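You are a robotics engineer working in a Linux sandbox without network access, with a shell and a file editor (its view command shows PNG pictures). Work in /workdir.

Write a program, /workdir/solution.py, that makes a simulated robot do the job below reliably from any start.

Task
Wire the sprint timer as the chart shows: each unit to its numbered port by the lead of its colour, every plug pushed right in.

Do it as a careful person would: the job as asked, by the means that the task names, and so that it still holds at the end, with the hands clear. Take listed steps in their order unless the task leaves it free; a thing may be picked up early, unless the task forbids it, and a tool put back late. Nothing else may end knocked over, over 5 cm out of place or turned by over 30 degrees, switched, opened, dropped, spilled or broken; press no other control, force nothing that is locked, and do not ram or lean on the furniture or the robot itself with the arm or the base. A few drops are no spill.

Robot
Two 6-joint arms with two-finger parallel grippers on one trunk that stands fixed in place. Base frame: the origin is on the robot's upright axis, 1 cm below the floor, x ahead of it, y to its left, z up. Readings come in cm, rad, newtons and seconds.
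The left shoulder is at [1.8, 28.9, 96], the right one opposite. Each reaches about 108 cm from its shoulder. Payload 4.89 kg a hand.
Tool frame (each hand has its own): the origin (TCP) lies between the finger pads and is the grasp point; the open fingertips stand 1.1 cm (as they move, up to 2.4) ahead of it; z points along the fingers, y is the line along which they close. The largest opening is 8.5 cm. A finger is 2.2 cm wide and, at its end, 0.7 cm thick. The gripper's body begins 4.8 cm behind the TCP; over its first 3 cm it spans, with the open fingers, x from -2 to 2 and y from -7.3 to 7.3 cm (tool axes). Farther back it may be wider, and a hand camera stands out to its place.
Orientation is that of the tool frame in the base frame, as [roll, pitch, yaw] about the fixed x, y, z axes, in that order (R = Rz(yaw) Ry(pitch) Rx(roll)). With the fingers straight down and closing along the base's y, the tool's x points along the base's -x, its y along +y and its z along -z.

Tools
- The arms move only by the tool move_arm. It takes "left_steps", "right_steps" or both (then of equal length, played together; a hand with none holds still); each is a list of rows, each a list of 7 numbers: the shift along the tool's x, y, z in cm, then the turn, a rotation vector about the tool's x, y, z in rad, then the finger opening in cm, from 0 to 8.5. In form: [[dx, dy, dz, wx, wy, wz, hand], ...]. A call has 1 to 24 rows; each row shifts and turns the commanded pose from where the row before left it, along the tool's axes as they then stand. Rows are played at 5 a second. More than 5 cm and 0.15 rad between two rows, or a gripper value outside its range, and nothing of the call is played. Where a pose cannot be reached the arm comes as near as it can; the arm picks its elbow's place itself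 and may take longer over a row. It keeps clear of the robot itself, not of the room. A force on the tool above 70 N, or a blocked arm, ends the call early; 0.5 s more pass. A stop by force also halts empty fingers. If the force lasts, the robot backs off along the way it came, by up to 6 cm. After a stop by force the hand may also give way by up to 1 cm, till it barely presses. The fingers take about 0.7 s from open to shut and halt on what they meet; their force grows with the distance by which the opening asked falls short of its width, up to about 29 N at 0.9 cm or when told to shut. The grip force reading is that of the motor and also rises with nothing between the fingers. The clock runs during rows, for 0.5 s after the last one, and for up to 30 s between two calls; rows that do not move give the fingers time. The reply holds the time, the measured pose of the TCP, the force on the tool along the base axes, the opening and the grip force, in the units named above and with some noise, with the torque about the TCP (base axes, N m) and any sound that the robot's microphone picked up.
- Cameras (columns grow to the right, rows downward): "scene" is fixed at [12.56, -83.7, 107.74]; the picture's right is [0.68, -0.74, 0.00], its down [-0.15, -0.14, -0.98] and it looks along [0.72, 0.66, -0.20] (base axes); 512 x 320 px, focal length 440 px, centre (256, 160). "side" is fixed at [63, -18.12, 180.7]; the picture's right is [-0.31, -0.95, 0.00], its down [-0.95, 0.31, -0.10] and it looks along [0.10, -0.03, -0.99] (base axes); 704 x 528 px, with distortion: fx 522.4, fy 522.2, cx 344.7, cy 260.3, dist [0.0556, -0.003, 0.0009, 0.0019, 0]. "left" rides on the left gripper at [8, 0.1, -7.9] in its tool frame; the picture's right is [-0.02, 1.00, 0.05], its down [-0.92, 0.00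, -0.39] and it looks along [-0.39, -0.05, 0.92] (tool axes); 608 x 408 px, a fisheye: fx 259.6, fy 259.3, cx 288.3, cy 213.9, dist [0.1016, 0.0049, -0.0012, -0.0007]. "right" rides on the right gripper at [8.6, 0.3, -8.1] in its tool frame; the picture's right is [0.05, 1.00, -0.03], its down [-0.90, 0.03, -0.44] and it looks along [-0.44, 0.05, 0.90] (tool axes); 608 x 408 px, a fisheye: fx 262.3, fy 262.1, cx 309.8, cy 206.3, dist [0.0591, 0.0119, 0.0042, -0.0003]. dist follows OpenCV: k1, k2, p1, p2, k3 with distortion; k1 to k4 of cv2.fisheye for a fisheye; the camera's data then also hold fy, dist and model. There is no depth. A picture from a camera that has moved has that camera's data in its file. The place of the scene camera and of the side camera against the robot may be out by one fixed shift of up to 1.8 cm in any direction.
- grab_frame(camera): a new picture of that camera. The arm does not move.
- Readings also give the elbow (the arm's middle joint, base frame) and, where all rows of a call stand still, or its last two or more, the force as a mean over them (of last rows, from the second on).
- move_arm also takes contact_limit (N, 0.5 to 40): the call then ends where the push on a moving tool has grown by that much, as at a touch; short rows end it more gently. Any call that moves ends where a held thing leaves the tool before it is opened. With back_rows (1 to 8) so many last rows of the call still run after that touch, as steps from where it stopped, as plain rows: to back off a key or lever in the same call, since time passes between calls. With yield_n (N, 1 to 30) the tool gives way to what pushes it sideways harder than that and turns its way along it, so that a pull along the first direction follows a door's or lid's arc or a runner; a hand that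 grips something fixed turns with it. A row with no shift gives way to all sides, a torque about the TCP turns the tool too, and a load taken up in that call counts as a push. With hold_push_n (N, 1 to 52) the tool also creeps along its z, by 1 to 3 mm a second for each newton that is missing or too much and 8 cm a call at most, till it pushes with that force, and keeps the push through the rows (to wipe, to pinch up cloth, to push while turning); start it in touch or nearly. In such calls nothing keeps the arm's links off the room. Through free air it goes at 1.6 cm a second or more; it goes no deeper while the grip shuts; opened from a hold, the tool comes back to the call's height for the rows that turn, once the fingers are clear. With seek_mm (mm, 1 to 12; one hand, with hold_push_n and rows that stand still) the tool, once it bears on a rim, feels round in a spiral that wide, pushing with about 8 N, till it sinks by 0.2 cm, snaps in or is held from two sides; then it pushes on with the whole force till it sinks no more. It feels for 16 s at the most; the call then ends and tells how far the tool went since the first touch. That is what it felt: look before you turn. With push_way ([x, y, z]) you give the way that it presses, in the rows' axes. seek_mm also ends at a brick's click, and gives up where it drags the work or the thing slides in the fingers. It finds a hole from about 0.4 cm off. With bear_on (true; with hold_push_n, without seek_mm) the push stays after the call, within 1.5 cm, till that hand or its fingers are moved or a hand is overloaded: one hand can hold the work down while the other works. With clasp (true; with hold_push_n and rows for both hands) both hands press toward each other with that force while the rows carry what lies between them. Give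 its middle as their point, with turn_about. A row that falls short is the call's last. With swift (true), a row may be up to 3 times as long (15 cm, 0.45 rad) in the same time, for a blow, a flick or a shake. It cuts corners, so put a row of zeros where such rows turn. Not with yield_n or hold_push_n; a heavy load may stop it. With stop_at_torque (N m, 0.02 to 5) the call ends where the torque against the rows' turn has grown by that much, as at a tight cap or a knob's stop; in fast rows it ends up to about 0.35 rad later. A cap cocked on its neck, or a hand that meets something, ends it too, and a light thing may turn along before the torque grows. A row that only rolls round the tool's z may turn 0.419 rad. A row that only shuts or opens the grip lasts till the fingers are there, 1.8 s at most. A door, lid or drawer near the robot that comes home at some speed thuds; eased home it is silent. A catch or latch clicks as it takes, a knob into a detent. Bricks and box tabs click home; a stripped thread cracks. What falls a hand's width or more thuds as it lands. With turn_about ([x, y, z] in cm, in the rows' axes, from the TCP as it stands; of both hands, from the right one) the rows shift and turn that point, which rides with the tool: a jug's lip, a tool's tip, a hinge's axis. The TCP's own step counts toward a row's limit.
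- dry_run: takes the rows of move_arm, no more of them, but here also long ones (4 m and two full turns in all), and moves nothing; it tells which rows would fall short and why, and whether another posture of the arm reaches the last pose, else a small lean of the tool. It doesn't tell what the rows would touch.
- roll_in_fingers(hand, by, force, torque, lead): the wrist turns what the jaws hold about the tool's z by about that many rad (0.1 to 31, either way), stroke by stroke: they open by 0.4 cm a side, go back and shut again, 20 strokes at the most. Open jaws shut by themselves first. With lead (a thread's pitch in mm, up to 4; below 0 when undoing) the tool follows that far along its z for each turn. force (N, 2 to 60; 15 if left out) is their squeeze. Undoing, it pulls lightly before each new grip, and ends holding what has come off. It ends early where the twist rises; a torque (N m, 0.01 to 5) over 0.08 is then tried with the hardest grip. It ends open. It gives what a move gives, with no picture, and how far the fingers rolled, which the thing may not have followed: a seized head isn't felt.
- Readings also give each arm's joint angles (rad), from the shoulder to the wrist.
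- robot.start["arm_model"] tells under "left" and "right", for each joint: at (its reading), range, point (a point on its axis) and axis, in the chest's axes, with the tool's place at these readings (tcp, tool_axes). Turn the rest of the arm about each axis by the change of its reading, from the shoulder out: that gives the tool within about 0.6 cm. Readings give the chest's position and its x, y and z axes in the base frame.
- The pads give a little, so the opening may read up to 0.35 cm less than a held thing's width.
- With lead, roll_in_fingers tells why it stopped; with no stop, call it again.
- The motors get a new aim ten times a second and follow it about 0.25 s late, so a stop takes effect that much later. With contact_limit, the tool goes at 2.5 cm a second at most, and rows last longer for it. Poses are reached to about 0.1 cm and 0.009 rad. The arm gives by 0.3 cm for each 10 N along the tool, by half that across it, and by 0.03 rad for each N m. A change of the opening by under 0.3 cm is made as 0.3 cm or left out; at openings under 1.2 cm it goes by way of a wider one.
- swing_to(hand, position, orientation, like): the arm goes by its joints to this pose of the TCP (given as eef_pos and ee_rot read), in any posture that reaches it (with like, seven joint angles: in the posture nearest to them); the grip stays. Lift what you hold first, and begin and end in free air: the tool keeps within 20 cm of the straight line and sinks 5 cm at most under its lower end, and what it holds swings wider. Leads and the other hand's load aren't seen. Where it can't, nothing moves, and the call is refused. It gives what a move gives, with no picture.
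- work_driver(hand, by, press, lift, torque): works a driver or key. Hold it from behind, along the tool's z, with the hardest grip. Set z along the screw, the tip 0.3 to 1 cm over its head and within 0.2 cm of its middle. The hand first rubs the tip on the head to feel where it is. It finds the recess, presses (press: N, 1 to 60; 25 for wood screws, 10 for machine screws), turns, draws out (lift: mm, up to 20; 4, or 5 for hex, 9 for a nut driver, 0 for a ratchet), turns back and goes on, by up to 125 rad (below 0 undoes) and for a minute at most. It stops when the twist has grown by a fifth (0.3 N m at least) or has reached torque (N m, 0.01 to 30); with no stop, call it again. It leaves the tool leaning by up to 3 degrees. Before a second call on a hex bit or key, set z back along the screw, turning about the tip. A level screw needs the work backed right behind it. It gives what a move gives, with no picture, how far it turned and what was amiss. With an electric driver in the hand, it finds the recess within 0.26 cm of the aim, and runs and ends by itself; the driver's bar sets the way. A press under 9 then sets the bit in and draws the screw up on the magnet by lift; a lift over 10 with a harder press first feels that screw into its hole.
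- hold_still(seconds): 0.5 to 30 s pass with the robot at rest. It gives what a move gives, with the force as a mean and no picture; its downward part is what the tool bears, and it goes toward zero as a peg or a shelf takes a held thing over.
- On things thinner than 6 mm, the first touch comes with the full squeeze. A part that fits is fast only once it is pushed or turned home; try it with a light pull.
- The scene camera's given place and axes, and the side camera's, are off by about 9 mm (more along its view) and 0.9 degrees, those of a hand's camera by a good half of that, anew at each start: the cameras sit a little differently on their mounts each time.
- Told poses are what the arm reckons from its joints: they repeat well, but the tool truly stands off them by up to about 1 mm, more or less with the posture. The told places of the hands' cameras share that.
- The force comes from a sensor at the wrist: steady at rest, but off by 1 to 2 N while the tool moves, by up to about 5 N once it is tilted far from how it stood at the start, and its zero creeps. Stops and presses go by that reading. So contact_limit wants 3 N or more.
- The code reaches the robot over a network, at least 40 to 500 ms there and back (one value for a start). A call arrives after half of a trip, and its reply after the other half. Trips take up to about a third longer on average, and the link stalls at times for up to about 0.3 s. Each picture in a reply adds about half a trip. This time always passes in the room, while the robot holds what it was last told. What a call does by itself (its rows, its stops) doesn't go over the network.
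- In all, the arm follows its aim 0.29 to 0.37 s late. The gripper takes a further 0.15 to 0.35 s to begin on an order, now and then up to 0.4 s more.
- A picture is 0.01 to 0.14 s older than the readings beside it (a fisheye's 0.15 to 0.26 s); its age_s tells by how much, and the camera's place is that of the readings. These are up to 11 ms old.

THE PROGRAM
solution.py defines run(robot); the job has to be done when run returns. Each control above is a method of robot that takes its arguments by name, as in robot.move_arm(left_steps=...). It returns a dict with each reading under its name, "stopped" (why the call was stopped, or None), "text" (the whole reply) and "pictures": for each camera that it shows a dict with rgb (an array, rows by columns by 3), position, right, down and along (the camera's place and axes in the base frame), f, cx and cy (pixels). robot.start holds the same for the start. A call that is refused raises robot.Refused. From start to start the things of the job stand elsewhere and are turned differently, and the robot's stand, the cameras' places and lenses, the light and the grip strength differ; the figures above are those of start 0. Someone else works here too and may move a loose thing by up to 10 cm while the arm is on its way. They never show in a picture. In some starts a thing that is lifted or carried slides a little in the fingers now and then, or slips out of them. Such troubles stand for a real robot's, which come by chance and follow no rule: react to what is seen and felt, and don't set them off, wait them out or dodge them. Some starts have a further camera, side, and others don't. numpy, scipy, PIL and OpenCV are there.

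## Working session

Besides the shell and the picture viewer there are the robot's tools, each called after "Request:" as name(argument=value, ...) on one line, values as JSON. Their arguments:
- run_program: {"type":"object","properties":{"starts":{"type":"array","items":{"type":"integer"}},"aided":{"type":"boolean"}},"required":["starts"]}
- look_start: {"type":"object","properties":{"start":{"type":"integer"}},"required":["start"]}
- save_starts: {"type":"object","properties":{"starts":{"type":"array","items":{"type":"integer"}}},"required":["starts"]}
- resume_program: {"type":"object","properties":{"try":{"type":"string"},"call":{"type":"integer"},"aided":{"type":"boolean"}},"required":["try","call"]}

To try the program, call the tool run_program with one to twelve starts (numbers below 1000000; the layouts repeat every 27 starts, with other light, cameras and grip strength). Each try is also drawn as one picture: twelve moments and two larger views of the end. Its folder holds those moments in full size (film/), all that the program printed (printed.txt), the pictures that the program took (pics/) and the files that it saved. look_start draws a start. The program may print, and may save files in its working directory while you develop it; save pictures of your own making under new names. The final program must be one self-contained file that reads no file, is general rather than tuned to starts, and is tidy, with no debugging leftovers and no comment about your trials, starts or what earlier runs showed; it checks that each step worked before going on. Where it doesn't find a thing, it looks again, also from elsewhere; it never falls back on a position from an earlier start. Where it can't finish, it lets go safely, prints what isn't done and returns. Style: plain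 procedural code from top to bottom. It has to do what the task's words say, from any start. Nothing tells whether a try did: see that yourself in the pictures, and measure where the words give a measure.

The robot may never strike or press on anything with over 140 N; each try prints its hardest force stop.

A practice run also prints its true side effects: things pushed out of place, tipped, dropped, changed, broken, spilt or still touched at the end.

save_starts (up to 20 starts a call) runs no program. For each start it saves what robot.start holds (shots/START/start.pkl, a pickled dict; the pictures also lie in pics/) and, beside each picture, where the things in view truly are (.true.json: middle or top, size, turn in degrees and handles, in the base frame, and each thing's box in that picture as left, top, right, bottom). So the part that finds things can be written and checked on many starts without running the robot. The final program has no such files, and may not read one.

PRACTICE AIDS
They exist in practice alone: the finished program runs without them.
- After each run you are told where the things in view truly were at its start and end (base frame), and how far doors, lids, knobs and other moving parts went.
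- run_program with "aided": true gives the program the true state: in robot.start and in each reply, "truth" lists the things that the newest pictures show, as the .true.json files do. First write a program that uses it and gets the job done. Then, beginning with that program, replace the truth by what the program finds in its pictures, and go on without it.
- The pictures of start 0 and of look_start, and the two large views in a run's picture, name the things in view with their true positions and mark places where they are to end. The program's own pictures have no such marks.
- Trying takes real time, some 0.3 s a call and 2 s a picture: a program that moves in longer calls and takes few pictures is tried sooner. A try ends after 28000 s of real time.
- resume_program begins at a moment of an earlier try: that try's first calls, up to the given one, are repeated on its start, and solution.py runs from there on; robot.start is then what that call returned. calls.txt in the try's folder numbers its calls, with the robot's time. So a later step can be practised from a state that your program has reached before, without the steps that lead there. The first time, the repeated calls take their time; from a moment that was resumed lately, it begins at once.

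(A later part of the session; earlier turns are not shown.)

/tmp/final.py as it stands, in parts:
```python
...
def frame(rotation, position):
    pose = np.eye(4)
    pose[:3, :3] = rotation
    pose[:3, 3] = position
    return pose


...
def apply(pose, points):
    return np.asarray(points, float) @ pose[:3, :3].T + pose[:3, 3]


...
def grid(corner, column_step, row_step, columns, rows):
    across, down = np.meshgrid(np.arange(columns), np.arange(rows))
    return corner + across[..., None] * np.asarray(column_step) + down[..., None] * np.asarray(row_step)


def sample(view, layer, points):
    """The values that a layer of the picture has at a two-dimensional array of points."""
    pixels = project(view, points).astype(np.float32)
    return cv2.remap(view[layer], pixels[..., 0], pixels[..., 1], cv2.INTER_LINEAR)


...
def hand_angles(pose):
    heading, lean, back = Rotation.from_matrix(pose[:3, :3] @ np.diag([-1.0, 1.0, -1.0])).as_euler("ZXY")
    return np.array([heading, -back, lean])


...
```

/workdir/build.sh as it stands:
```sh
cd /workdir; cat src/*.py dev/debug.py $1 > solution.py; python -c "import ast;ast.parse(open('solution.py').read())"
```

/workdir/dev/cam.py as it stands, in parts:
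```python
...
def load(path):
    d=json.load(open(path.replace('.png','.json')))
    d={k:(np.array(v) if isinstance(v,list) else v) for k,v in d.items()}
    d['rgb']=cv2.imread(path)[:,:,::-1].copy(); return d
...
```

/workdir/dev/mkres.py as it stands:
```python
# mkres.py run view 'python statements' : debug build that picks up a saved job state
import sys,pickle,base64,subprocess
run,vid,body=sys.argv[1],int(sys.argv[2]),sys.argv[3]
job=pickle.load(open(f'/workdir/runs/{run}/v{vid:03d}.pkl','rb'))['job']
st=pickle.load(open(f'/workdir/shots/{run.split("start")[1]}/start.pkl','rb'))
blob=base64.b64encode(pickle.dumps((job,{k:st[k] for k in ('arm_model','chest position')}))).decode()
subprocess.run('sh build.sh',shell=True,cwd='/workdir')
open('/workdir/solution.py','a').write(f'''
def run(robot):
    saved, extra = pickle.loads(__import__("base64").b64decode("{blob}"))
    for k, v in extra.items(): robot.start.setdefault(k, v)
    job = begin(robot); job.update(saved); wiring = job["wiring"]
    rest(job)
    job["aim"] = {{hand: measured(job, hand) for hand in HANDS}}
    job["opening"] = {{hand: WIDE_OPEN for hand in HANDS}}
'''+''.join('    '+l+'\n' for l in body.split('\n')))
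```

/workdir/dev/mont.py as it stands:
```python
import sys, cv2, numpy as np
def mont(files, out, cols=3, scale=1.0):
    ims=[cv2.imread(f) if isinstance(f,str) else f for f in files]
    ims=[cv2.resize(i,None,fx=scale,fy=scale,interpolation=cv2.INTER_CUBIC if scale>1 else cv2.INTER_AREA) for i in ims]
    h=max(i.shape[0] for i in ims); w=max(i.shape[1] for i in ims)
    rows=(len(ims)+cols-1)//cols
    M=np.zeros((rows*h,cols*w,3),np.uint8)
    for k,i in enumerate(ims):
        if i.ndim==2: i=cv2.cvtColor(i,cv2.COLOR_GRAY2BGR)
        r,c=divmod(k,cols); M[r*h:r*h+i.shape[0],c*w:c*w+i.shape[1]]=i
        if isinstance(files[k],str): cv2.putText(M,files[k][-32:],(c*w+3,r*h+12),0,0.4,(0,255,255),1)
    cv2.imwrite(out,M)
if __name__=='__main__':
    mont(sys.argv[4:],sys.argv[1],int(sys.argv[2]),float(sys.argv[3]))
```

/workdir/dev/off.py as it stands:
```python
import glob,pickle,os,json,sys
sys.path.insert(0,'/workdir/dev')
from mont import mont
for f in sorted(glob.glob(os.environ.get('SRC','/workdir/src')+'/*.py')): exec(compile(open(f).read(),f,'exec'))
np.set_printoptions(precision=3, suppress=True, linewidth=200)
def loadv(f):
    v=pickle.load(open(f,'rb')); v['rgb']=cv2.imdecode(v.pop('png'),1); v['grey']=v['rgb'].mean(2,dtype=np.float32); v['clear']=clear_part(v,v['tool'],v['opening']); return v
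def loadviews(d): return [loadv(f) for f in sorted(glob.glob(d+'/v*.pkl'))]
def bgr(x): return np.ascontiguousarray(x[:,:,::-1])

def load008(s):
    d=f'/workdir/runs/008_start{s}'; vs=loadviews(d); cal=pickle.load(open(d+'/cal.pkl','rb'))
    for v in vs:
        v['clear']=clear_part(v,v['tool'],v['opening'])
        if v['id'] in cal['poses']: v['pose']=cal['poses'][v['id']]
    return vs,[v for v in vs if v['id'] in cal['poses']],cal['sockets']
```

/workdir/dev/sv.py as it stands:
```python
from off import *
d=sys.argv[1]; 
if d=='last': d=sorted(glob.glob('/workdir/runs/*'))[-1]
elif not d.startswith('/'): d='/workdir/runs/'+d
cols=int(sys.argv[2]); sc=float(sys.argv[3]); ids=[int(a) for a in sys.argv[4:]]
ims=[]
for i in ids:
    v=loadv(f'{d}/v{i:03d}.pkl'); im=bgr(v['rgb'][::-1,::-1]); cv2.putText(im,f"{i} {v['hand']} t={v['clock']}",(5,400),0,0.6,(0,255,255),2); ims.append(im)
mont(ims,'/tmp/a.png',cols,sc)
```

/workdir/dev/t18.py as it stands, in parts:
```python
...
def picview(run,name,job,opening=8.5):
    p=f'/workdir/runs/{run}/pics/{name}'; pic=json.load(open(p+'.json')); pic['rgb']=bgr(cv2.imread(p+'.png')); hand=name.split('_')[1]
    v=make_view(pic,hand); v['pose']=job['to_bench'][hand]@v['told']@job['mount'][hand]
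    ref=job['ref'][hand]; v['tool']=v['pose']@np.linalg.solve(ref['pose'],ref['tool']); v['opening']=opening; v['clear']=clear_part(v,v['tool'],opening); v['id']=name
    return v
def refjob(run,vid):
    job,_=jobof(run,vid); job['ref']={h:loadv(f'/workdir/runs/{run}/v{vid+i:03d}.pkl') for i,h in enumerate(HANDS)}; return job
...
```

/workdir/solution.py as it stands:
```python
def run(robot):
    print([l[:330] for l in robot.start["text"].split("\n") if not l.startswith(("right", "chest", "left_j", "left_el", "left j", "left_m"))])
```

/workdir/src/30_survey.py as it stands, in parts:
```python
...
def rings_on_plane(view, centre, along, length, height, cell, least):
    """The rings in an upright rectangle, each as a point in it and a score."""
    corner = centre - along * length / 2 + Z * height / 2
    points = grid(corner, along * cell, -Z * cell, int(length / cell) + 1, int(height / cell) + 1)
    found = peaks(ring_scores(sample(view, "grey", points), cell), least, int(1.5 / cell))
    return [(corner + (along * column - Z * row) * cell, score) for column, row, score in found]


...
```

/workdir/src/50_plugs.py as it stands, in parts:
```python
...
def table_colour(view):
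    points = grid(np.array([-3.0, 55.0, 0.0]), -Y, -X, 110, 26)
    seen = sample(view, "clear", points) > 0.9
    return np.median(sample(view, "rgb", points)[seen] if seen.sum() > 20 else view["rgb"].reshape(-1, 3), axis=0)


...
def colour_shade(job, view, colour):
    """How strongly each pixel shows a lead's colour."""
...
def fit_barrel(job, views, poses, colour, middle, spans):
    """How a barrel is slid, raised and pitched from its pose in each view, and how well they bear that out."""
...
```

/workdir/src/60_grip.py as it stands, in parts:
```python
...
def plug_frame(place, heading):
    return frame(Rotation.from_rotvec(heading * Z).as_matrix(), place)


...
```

```bash
cd /workdir; grep -c "stops so far" runs/012_start7/log.txt; grep "stops so far" runs/012_start7/log.txt | sed 's/, /,/g' | cut -c1-330 | awk '{k=$0; sub(/.*stops so far/,"",k); if(k!=last) print; last=k}'; cd runs/016_start103/pics; python /workdir/dev/mont.py /tmp/m.png 3 0.8 1084_left.png 1091_left.png 1107_left.png
```

```text
232
   mv r NO travel  miss=26.15 t=1172.8 p=[-20.2,5.08,16.89] a=[-74.4,-1.7,-1.5] F=[12.7,30.3,-13.3] w=8.51 g=2.2 and): the force on the tool passed its limit at 94 N (the readings are from after the stop); the commande ['stops so far: 1,the hardest at 94 N']
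   mv r NO travel  miss=4.06 t=1188.2 p=[-21.76,5.88,15.31] a=[-86.2,-1.7,-1.0] F=[13.3,30.2,-10.5] w=8.51 g=1.4 and): the force on the tool passed its limit at 88 N (the readings are from after the stop); the commande ['stops so far: 2,the hardest at 94 N']
   mv r NO travel  miss=3.45 t=1189.9 p=[-22.51,5.56,15.23] a=[-90.3,7.7,-1.4] F=[13.4,27.9,-9.7] w=8.51 g=1.7 and): the force on the tool passed its limit at 94 N (the readings are from after the stop); the commande ['stops so far: 3,the hardest at 94 N']
   mv r NO travel  miss=24.02 t=1202.6 p=[-19.57,3.14,17.52] a=[-67.0,6.7,-0.7] F=[10.2,28.7,-12.5] w=8.55 g=1.5 and): the force on the tool passed its limit at 95 N (the readings are from after the stop); the commande ['stops so far: 4,the hardest at 95 N']
```

Request:
resume_program(try="016_start103", call=1037)

```text
start 103: the program ran to its end; ended at 2153 s after 0 calls; force stops 0; side effects: none; picture: runs/024_start103/film.png
truly, at the start (base frame, cm): green lead middle [57.0, -32.4, 74.0]; green plug middle [56.1, -15.8, 74.3], turned -17.0 degrees; green plug middle [59.6, -14.6, 74.3], turned 0.0 degrees; red lead middle [70.3, 18.3, 73.9]; red plug middle [67.5, 1.1, 74.3], turned 178.0 degrees; red plug middle [71.5, 0.9, 74.3], turned 178.0 degrees; yellow lead middle [64.8, 27.4, 73.9]; yellow plug middle [59.5, 10.9, 74.3], turned 169.0 degrees; yellow plug middle [63.4, 10.1, 74.3], turned 169.0 degrees; white lead middle [74.7, -32.9, 73.9]; white plug middle [76.3, -15.5, 74.3], turned -12.0 degrees; white plug middle [80.3, -16.4, 74.3], turned -12.0 degrees; blue lead middle [83.1, 24.6, 73.9]; blue plug middle [78.4, 7.8, 74.3], turned 171.0 degrees; blue plug middle [82.4, 7.1, 74.3], turned 171.0 degrees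; orange lead middle [61.9, -31.3, 73.9]
truly, at the end (base frame, cm): green lead middle [74.6, 17.1, 77.2]; green plug middle [90.0, 27.9, 77.6], turned -100.0 degrees; green plug middle [84.7, -2.6, 77.6], turned -100.0 degrees; red lead middle [73.4, 11.6, 76.5]; red plug middle [85.4, 1.8, 77.6], turned -100.0 degrees; red plug middle [88.4, 18.5, 77.6], turned -100.0 degrees; yellow lead middle [74.8, 7.4, 76.4]; yellow plug middle [86.7, 9.2, 77.6], turned -100.0 degrees; yellow plug middle [83.2, -11.2, 77.6], turned -100.0 degrees; white lead middle [72.2, -30.5, 75.1]; white plug middle [81.8, -19.9, 77.6], turned -100.0 degrees; white plug middle [80.4, -27.3, 77.6], turned -100.0 degrees; blue lead middle [76.1, -15.3, 76.5]; blue plug middle [78.8, -36.6, 77.6], turned -100.0 degrees; blue plug middle [82.4, -15.6, 77.6], turned -100.0 degrees; orange lead middle [75.1, -20.0, 75.8]
['clock: 2152.9', 'left_eef_pos: [73.49, 11.75, 98.58]', 'left_ee_rot: [3.138, -0.002, 2.96]', 'left_ft_force: [0.0, -0.1, 1.2]', 'left_grip_width: 8.48', 'left_grip_force: 0.0']
```

```bash
cd /workdir && python dev/mkres.py 017_start103 35 'job["opening"]["left"] = GRIP_OPENING
look(job, "left")
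grip(job, "left", WIDE_OPEN)
look(job, "left")
p = job["aim"]["left"][:3, 3]
travel(job, "right", hand_pose(np.array([p[0], p[1] - 16, 16.0]), 80 * DEG, 50 * DEG))
look(job, "right")
move(job, "left", hand_pose(np.array([-14.0, 19, 25]), 0), contact_limit=8)
look(job, "left")
move(job, "left", hand_pose(PARKING, 0), contact_limit=8)
look(job, "left")'
```

```text
(no output)
```

Request:
resume_program(try="016_start103", call=1058)

```text
start 103: the program ran to its end; ended at 2237 s after 15 calls; force stops 0; side effects: none; picture: runs/025_start103/film.png
truly, at the start (base frame, cm): green lead middle [57.0, -32.4, 74.0]; green plug middle [56.1, -15.8, 74.3], turned -17.0 degrees; green plug middle [59.6, -14.6, 74.3], turned 0.0 degrees; red lead middle [70.3, 18.3, 73.9]; red plug middle [67.5, 1.1, 74.3], turned 178.0 degrees; red plug middle [71.5, 0.9, 74.3], turned 178.0 degrees; yellow lead middle [64.8, 27.4, 73.9]; yellow plug middle [59.5, 10.9, 74.3], turned 169.0 degrees; yellow plug middle [63.4, 10.1, 74.3], turned 169.0 degrees; white lead middle [74.7, -32.9, 73.9]; white plug middle [76.3, -15.5, 74.3], turned -12.0 degrees; white plug middle [80.3, -16.4, 74.3], turned -12.0 degrees; blue lead middle [83.1, 24.6, 73.9]; blue plug middle [78.4, 7.8, 74.3], turned 171.0 degrees; blue plug middle [82.4, 7.1, 74.3], turned 171.0 degrees; orange lead middle [61.9, -31.3, 73.9]
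truly, at the end (base frame, cm): green lead middle [74.6, 17.4, 77.3]; green plug middle [90.0, 27.9, 77.6], turned -100.0 degrees; green plug middle [84.7, -2.6, 77.6], turned -100.0 degrees; red lead middle [73.4, 11.6, 76.5]; red plug middle [85.4, 1.8, 77.6], turned -100.0 degrees; red plug middle [88.4, 18.5, 77.6], turned -100.0 degrees; yellow lead middle [74.8, 7.4, 76.3]; yellow plug middle [86.7, 9.2, 77.6], turned -100.0 degrees; yellow plug middle [83.2, -11.2, 77.6], turned -100.0 degrees; white lead middle [72.2, -30.5, 75.1]; white plug middle [81.8, -19.9, 77.6], turned -100.0 degrees; white plug middle [80.4, -27.3, 77.6], turned -100.0 degrees; blue lead middle [76.1, -15.3, 76.6]; blue plug middle [78.8, -36.6, 77.6], turned -100.0 degrees; blue plug middle [82.4, -15.6, 77.6], turned -100.0 degrees; orange lead middle [75.1, -20.0, 75.9]
```

```bash
cd /workdir && sed 's/, /,/g' $(ls -d runs/* | tail -1)/log.txt | cut -c1-200; cd dev; python sv.py last 3 1.0 1 2 3 4 5
```

```text
   look 1 left run 2204.1
   mv l ok grip  miss=0.01 t=2206.0 p=[-18.96,29.35,15.45] a=[-45.3,0.3,-0.4] F=[-0.1,-0.5,1.0] w=8.48 g=0.0  
   look 2 left run 2207.1
   mv r ok travel  miss=0.09 t=2211.7 p=[-19.04,13.33,16.04] a=[80.0,49.9,-0.2] F=[-1.2,-0.8,1.4] w=8.52 g=0.0  
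   look 3 right run 2212.8
   mv l ok run 8 miss=0.05 t=2219.7 p=[-14.02,18.97,25.03] a=[-0.1,0.2,0.0] F=[-0.5,0.1,0.7] w=8.48 g=0.1  
   look 4 left run 2220.8
   mv l ok run 8 miss=0.09 t=2235.2 p=[-20.01,51.91,30.01] a=[-0.1,0.2,-0.1] F=[-0.2,-0.4,0.9] w=8.48 g=0.1  
   look 5 left run 2236.3
```

View /tmp/a.png

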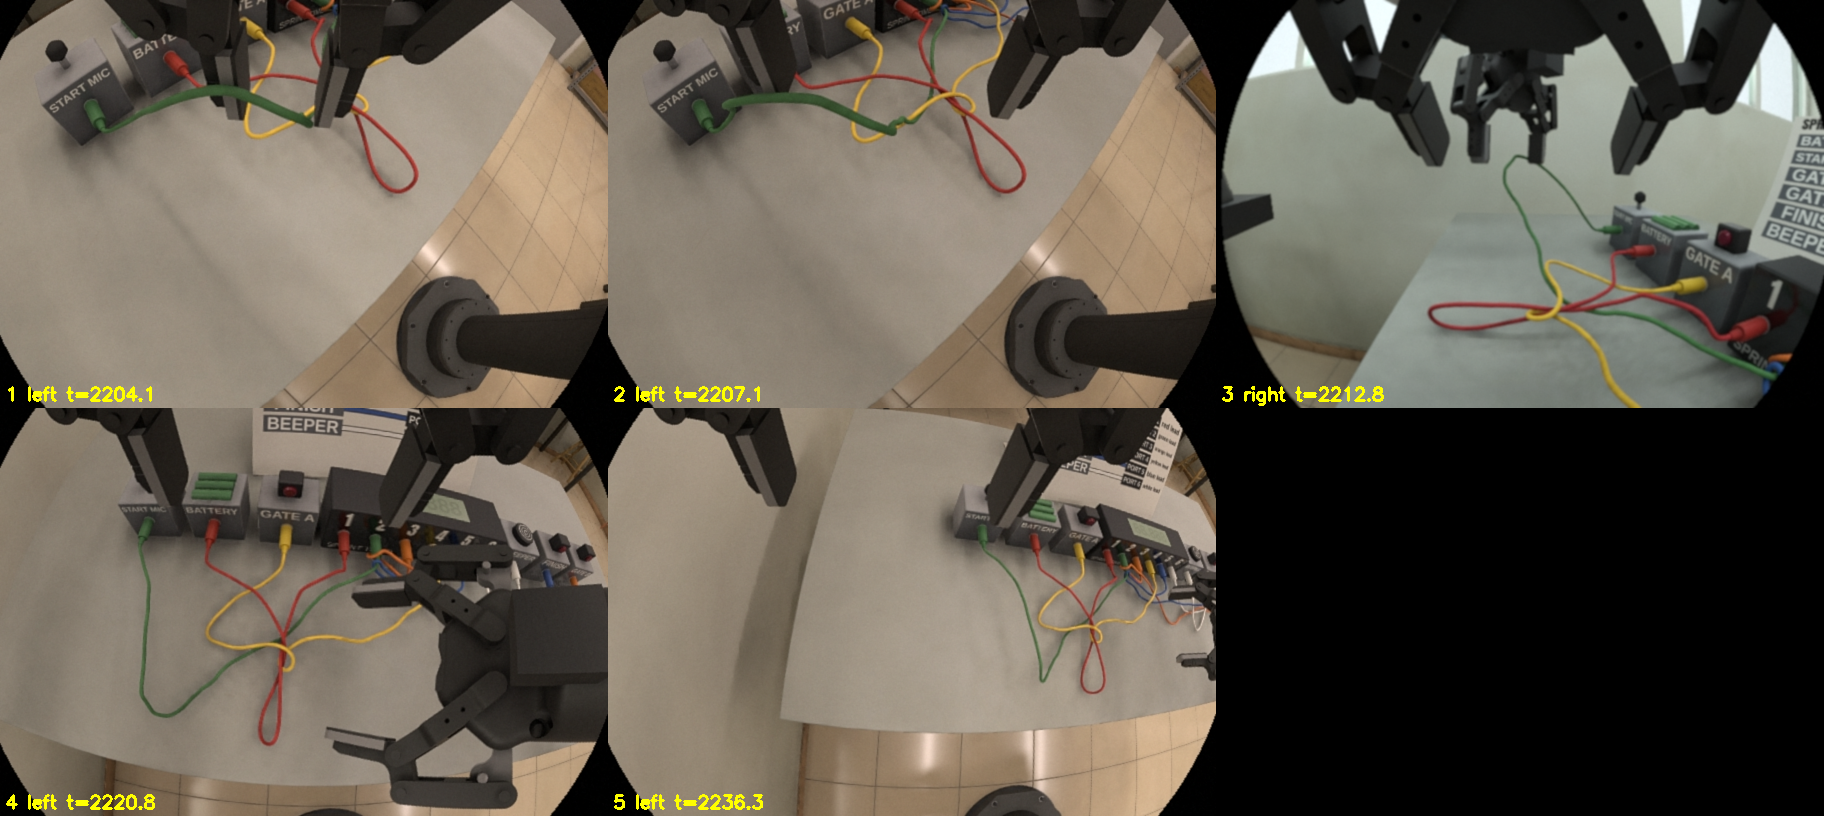

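```bash
cd /workdir/runs/016_start103/pics; python - <<'EOF'
import cv2,sys
sys.path.insert(0,'/workdir/dev')
from mont import mont
mont([cv2.imread(f+'.png')[::-1,::-1][120:400,0:300].copy() for f in ('1143_right','1155_right')],'/tmp/m.png',2,2.0)
EOF
```

```text
(no output)
```

View /tmp/m.png

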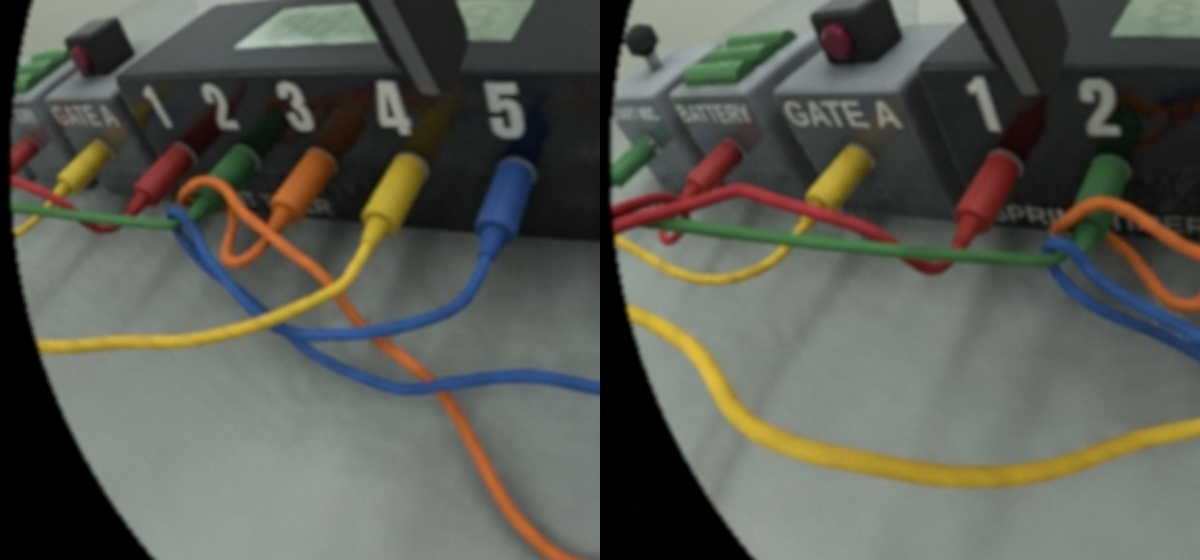

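```bash
cd /workdir/dev && cat > ovp.py <<'EOF'
# overviews of a final-build run, with the calibration of a debug run of the same start: ovp.py run refrun refview cols scale from to
from t18 import *
run=sys.argv[1]; job=refjob(sys.argv[2],int(sys.argv[3])); a,b=int(sys.argv[6]),int(sys.argv[7])
names=sorted((os.path.basename(f)[:-4] for f in glob.glob(f'../runs/{run}/pics/*t.png')),key=lambda n:int(n.split('_')[0]))
vs=[picview(run,n,job) for n in names[18:] if a<=int(n.split('_')[0])<=b]
vs=[v for v in vs if abs(v['tool'][2,3]-25)<0.4 and abs(hand_angles(v['tool'])).max()<0.04]
def ortho(l,r):
    pts=grid(np.array([3,48,0.73]),-0.1*Y,-0.1*X,960,380); out=[]
    for v in (l,r): out.append(np.clip(sample(v,'rgb',pts)/table_colour(v)*130,0,255).astype(np.uint8))
    im=bgr(np.hstack([out[0][:,:480],out[1][:,480:]])); cv2.putText(im,l['id'].split('_')[0],(5,370),0,1.4,(0,255,255),3); return im
mont([ortho(l,r) for l,r in zip(vs[::2],vs[1::2])],'/tmp/a.png',int(sys.argv[4]),float(sys.argv[5]))
EOF
python ovp.py 016_start114 017_start114 32 5 0.4 150 2000
```

```text
(no output)
```

View /tmp/a.png

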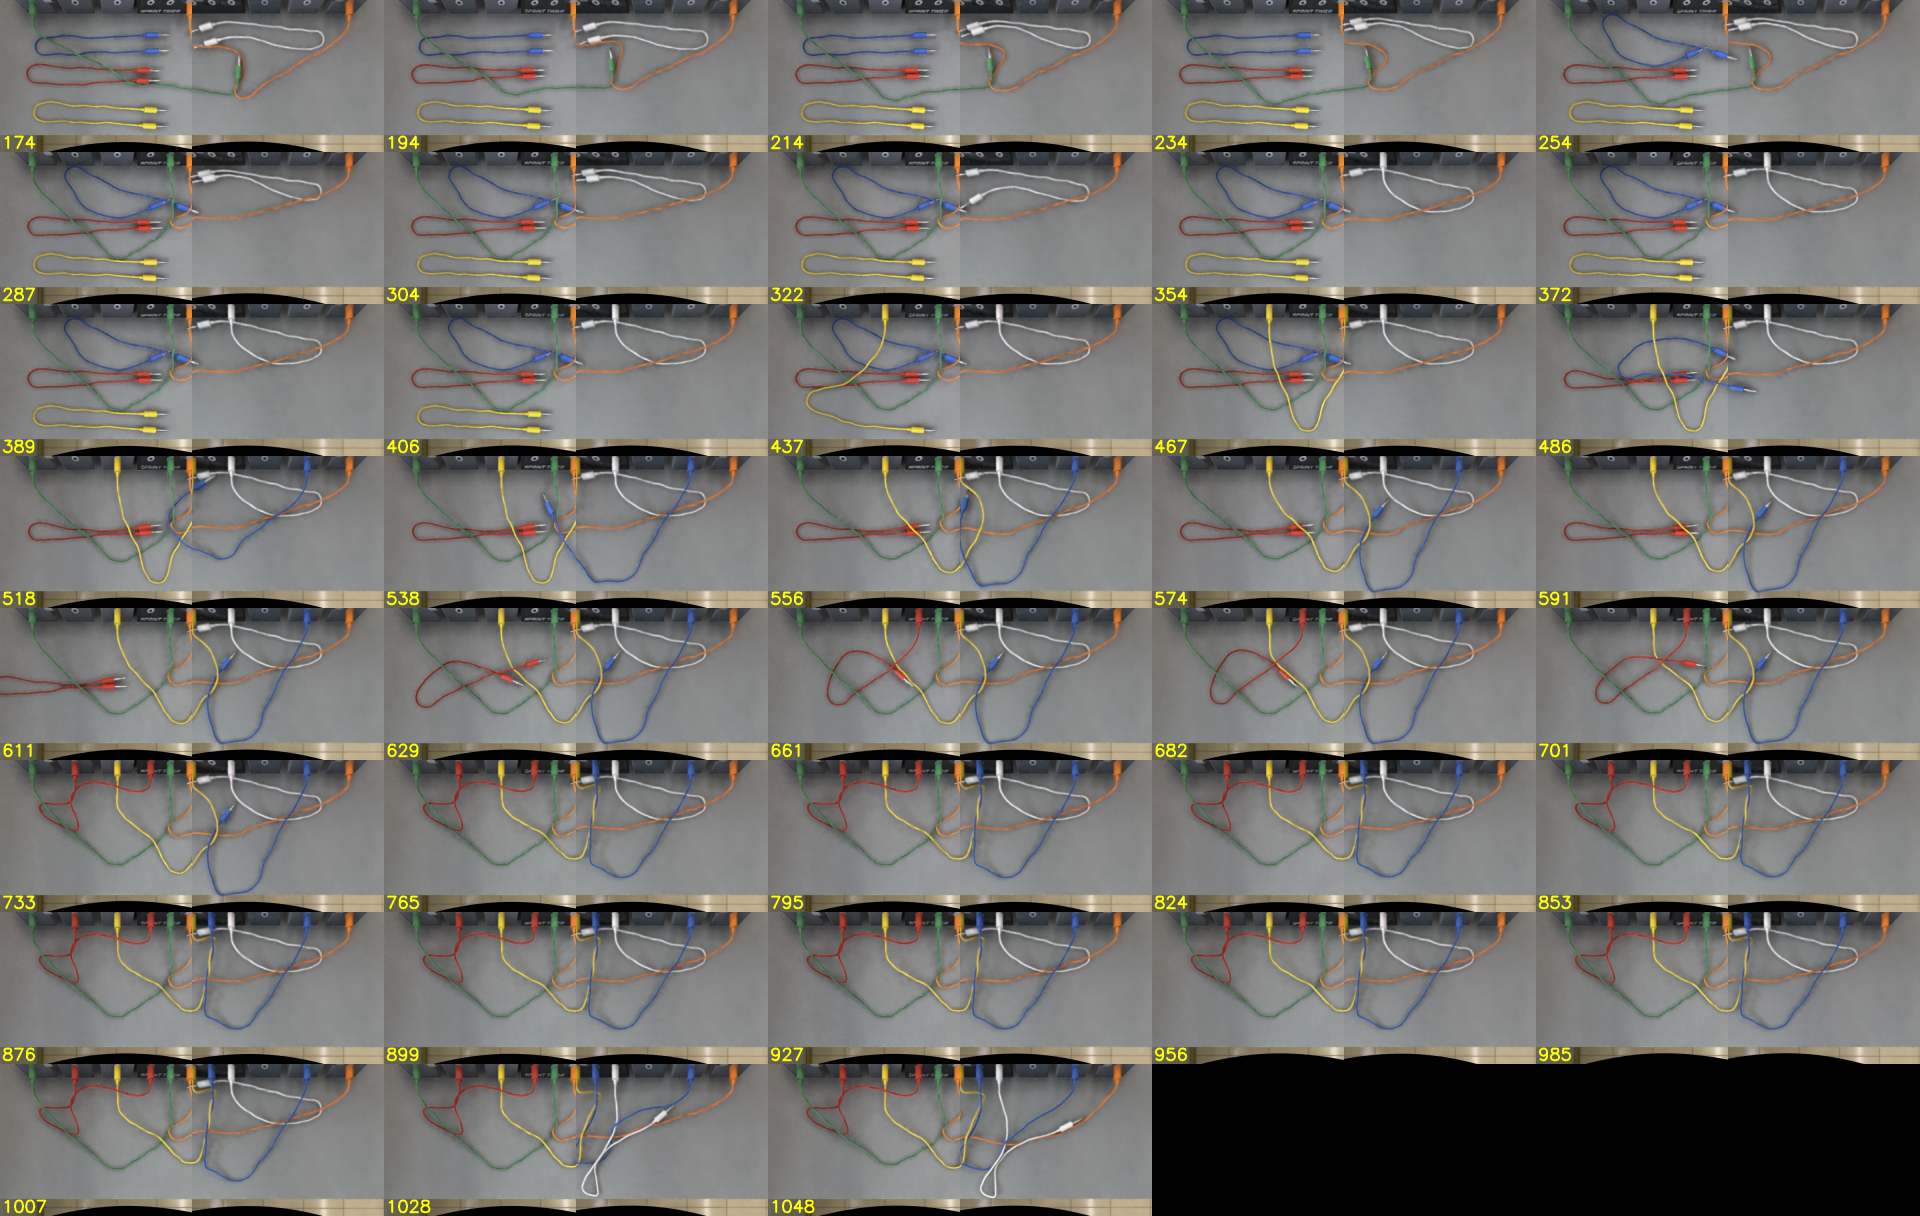

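```bash
cd /workdir/dev && cat > t19.py <<'EOF'
from t18 import *
run='016_start114'; job=refjob('017_start114',32)
names=sorted((os.path.basename(f)[:-4] for f in glob.glob(f'../runs/{run}/pics/*t.png')),key=lambda n:int(n.split('_')[0]))
for n in names:
    k=int(n.split('_')[0])
    if 354<=k<=406 or 733<=k<=1028:
        v=picview(run,n,job); p=v['tool'][:3,3]
        if p[2]<23: print(n,p.round(0).tolist(),(hand_angles(v['tool'])/DEG).round().tolist(),end='; ')
EOF
python t19.py; echo; awk '{print $1,$2,$4}' ../runs/016_start114/calls.txt | sed -n '672,765p' | awk '{printf "%.1f%s ", $2-l,substr($3,1,1); l=$2}'
```

```text
360_left [-2.0, -10.0, 15.0] [77.0, -0.0, 0.0]; 379_left [-2.0, -16.0, 15.0] [72.0, -0.0, -0.0]; 396_left [-2.0, -13.0, 15.0] [77.0, -0.0, 0.0]; 739_left [-6.0, -12.0, 16.0] [-36.0, 0.0, 0.0]; 747_left [-8.0, -6.0, 12.0] [0.0, 12.0, 0.0]; 750_left [-8.0, -6.0, 6.0] [0.0, 12.0, 0.0]; 783_left [-2.0, -8.0, 15.0] [81.0, -0.0, -0.0]; 813_left [-5.0, -18.0, 15.0] [82.0, -0.0, -0.0]; 843_left [-2.0, -13.0, 15.0] [77.0, -0.0, 0.0]; 865_right [-5.0, -24.0, 16.0] [75.0, 0.0, -0.0]; 889_left [-4.0, -18.0, 15.0] [81.0, -0.0, 0.0]; 917_left [-3.0, -16.0, 15.0] [72.0, -0.0, -0.0]; 946_left [-1.0, -10.0, 15.0] [72.0, -0.0, -0.0]; 974_left [-4.0, -18.0, 15.0] [77.0, -0.0, 0.0]; 1003_left [4.0, -10.0, 16.0] [6.0, 0.0, 0.0]; 1013_right [-4.0, -25.0, 16.0] [66.0, 0.0, 0.0]; 
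1424.0m 1.0h 0.1g 1.1h 0.0g 4.7m 3.7m 1.0h 0.1g 3.4m 1.0m 2.3m 1.3m 5.8m 1.0h 0.0g 3.2m 1.0h 0.1g 2.0m 4.3m 2.4m 1.1m 1.1m 1.1m 1.2m 0.9m 1.9m 1.4m 3.3m 3.4m 2.7m 1.1h 0.0g 1.1h 0.1g 3.5m 1.6m 1.0h 0.1g 1.1h 0.0g 3.4m 1.7m 1.1h 0.0g 1.1h 0.1g 10.1m 3.4m 1.0h 0.1g 4.6m 1.0m 2.4m 1.4m 1.5m 1.3m 4.7m 4.4m 2.7m 1.1h 0.0g 1.1h 0.1g 3.7m 1.5m 1.0h 0.1g 1.1h 0.0g 3.5m 1.8m 1.0h 0.1g 1.1h 0.1g 11.1m 3.5m 1.0h 0.1g 3.6m 1.0m 2.4m 1.5m 1.4m 1.3m 4.6m 4.0m 2.7m 1.1h 0.0g 1.1h 0.1g 
```

```bash
cd /workdir/dev && python - <<'EOF'
import re,glob,collections
st=collections.defaultdict(list)
for f in sorted(glob.glob('/workdir/runs/01[0-9]*/log.txt')):
    plan=None
    for l in open(f):
        w=l.split()
        if w[0] in('PLAN','CORD'):
            m=re.search(r' o(\S+) \((\S+),(\S+),(\S+)\)',l); plan=m and (w[0],float(m[1]),int(m[3]),abs(int(m[4])))
        elif w[0]=='GAP': plan=None
        elif w[0]=='TAKE' and plan:
            kind='cord' if plan[0]=='CORD' else 'pin' if plan[1]>2 else 'sleeve' if plan[1]<-2 else 'barrel'
            st[kind,plan[3],plan[2] if kind=='cord' else ''].append(float(w[1][1:])); plan=None
for k in sorted(st): v=st[k]; print(k,sum(x>0.1 for x in v),'/',len(v),v if k[0]=='cord' else '')
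EOF
```

```text
('barrel', 0, '') 463 / 468 
('barrel', 8, '') 27 / 28 
('barrel', 15, '') 50 / 53 
('barrel', 22, '') 15 / 15 
('barrel', 27, '') 3 / 5 
('barrel', 30, '') 1 / 2 
('cord', 0, 0) 32 / 46 [0.33, 0.33, 0.0, 0.68, 0.25, 0.2, 0.25, 0.33, 0.0, 0.0, 0.0, 0.25, 0.33, 0.36, 0.0, 0.31, 0.19, 0.0, 0.24, 0.24, 0.23, 0.24, 0.32, 0.32, 0.32, 0.24, 0.29, 0.24, 0.29, 0.07, 0.72, 0.15, 0.24, 0.2, 0.32, 0.24, 0.32, 0.0, 0.2, 0.0, 0.0, 0.0, 0.0, 0.27, 0.0, 0.0]
('cord', 0, 12) 1 / 1 [0.8]
('cord', 8, 0) 2 / 2 [0.19, 0.31]
('cord', 8, 12) 2 / 2 [0.26, 0.29]
('cord', 15, 0) 2 / 4 [0.31, 0.0, 0.0, 0.27]
('cord', 15, 12) 0 / 1 [0.0]
('cord', 15, 28) 0 / 1 [0.0]
('cord', 22, 0) 1 / 1 [0.32]
('pin', 0, '') 103 / 110 
('pin', 8, '') 6 / 6 
('pin', 15, '') 8 / 8 
('pin', 22, '') 1 / 2 
('pin', 30, '') 0 / 2 
('sleeve', 0, '') 46 / 59 
('sleeve', 15, '') 1 / 1 
('sleeve', 22, '') 1 / 1 
```

```bash
cd /workdir/dev && cat > t20.py <<'EOF'
from t18 import *
from multiprocessing import Pool
def bands(job,view,plug):
    points = apply(plug, grid(np.array([BARREL_END + 0.3, -0.5, 0.5]), 0.1 * Y, 0.1 * X, 11, 24))
    out={}
    for c in HUES:
        view['shade']=colour_shade(job,view,c); out[c]=np.percentile(sample(view,'shade',points),20,axis=1)
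    big=apply(plug, grid(np.array([5.5, 1.5, 0.5]), -0.04 * Y, -0.04 * X, 75, 150))
    return out,bgr(sample(view,'rgb',big))
def one(d):
    res=[];rings=[]
    for f in sorted(glob.glob(d+'/v*.pkl')):
        v=pickle.load(open(f,'rb'))
        if v['by']=='see_held' and v['tool'][2,3]<9:
            v=loadv(f); c,held,i=v['job']['held']; res.append((d[8:]+f":{v['id']}",c,*bands(v['job'],v,v['tool']@held)))
        elif v['by']=='socket_gap':
            v=loadv(f); j=v['job']
            for i,s in enumerate(j['sockets']):
                if abs(s[1]-v['tool'][1,3])<(5 if i not in j['plugged'] else 1):
                    r=rings_on_plane(v,s,-Y,3.0,3.0,0.05,0.0); rings.append((i in j['plugged'],r[0][1] if r else 0))
    return res,rings
if __name__=='__main__':
    out=Pool(4).map(one,sorted(glob.glob('../runs/01[0-7]*')))
    res=[r for o in out for r in o[0]]; rings=np.array([r for o in out for r in o[1]])
    job=refjob('017_start103',32); v=picview('016_start103','191_right',job,1.39); held=np.linalg.solve(v['tool'],frame(np.eye(3),job['sockets'][7]-7*X))
    res.append(('POS','green',*bands(job,v,v['tool']@held)))
    pickle.dump(res,open('/tmp/bands.pkl','wb'))
    print('plugged ring',(rings[:,0]==1).sum(),np.percentile(rings[rings[:,0]==1,1],[50,99,100]),'empty',np.sort(rings[rings[:,0]==0,1]))
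    ims=[]
    for kind in ('other','own','white'):
        sc=[(max([b[k][4*(k==c):].max() for k in HUES if (k=='white')==(kind=='white') and (kind=='white' or (k==c)==(kind=='own'))],default=0),n,im) for n,c,b,im in res]
        sc.sort(key=lambda s:-s[0]); print(kind,len(sc),[(round(float(s[0]),2),s[1]) for s in sc[:7]],np.percentile([s[0] for s in sc],[50,90]))
        ims+=[s[2] for s in sc[:7]]
    mont(ims,'/tmp/a.png',21,1.2)
EOF
python t20.py
```

```text
plugged ring 490 [0.493 0.944 0.974] empty [0.949 0.95  0.952 0.958 0.961 0.965 0.966 0.966 0.967 0.967 0.968 0.968 0.971 0.971]
other 464 [(1.26, '011_start3:112'), (1.1, '012_start7:138'), (0.83, 'POS'), (0.48, '015_start54:46'), (0.47, '014_start18:79'), (0.34, '012_start10:95'), (0.31, '011_start31:94')] [0.032 0.096]
own 464 [(0.69, '012_start7:84'), (0.5, '011_start27:118'), (0.41, '015_start43:51'), (0.34, '011_start3:112'), (0.24, '012_start7:138'), (0.12, '015_start43:77'), (0.11, '015_start47:91')] [0.    0.021]
white 464 [(0.34, '015_start29:62'), (0.34, '017_start114:45'), (0.3, '014_start19:103'), (0.29, '017_start114:61'), (0.29, '012_start6:47'), (0.29, '012_start14:69'), (0.28, '015_start29:49')] [0.04  0.165]
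```

View /tmp/a.png

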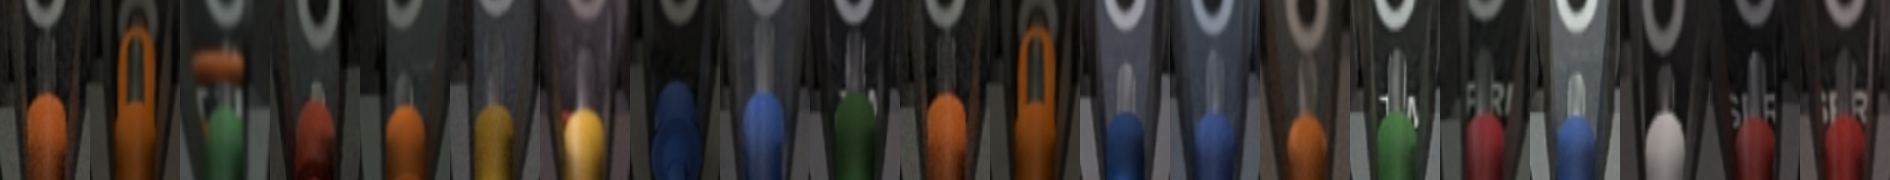

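```bash
cd /workdir/dev && cat > t21.py <<'EOF'
from t18 import *
from multiprocessing import Pool
def one(d):
    out=[]
    for f in sorted(glob.glob(d+'/v*.pkl')):
        v=pickle.load(open(f,'rb'))
        if v['by']=='socket_gap':
            v=loadv(f); j=v['job']; i=j['checked']; s=j['sockets'][i]
            r=rings_on_plane(v,s,-Y,3.0,3.0,0.05,0.0); sc=r[0][1] if r else 0
            if sc>0.66:
                slip,sup=fit_barrel(j,[v],[plug_frame(s-BARREL_END*X,0.0)],j['plugged'][i],(-1.2,0,0),(1.6,0.05,0.01))
                out.append((d[8:],v['id'],j['plugged'][i],round(float(sc),2),round(float(sup),2)))
    return out
for o in Pool(4).map(one,sorted(glob.glob('../runs/01[0-7]*'))):
    if o: print(o)
EOF
python t21.py
```

```text
[('010_start0', 28, 'white', 0.96, 0.41), ('010_start0', 29, 'white', 0.97, 0.41), ('010_start0', 30, 'white', 0.97, 0.4), ('010_start0', 112, 'white', 0.97, 0.42)]
[('010_start1', 50, 'blue', 0.69, 0.89)]
[('010_start4', 43, 'white', 0.94, 0.4), ('010_start4', 44, 'white', 0.94, 0.4), ('010_start4', 45, 'white', 0.94, 0.4), ('010_start4', 171, 'white', 0.94, 0.42)]
```

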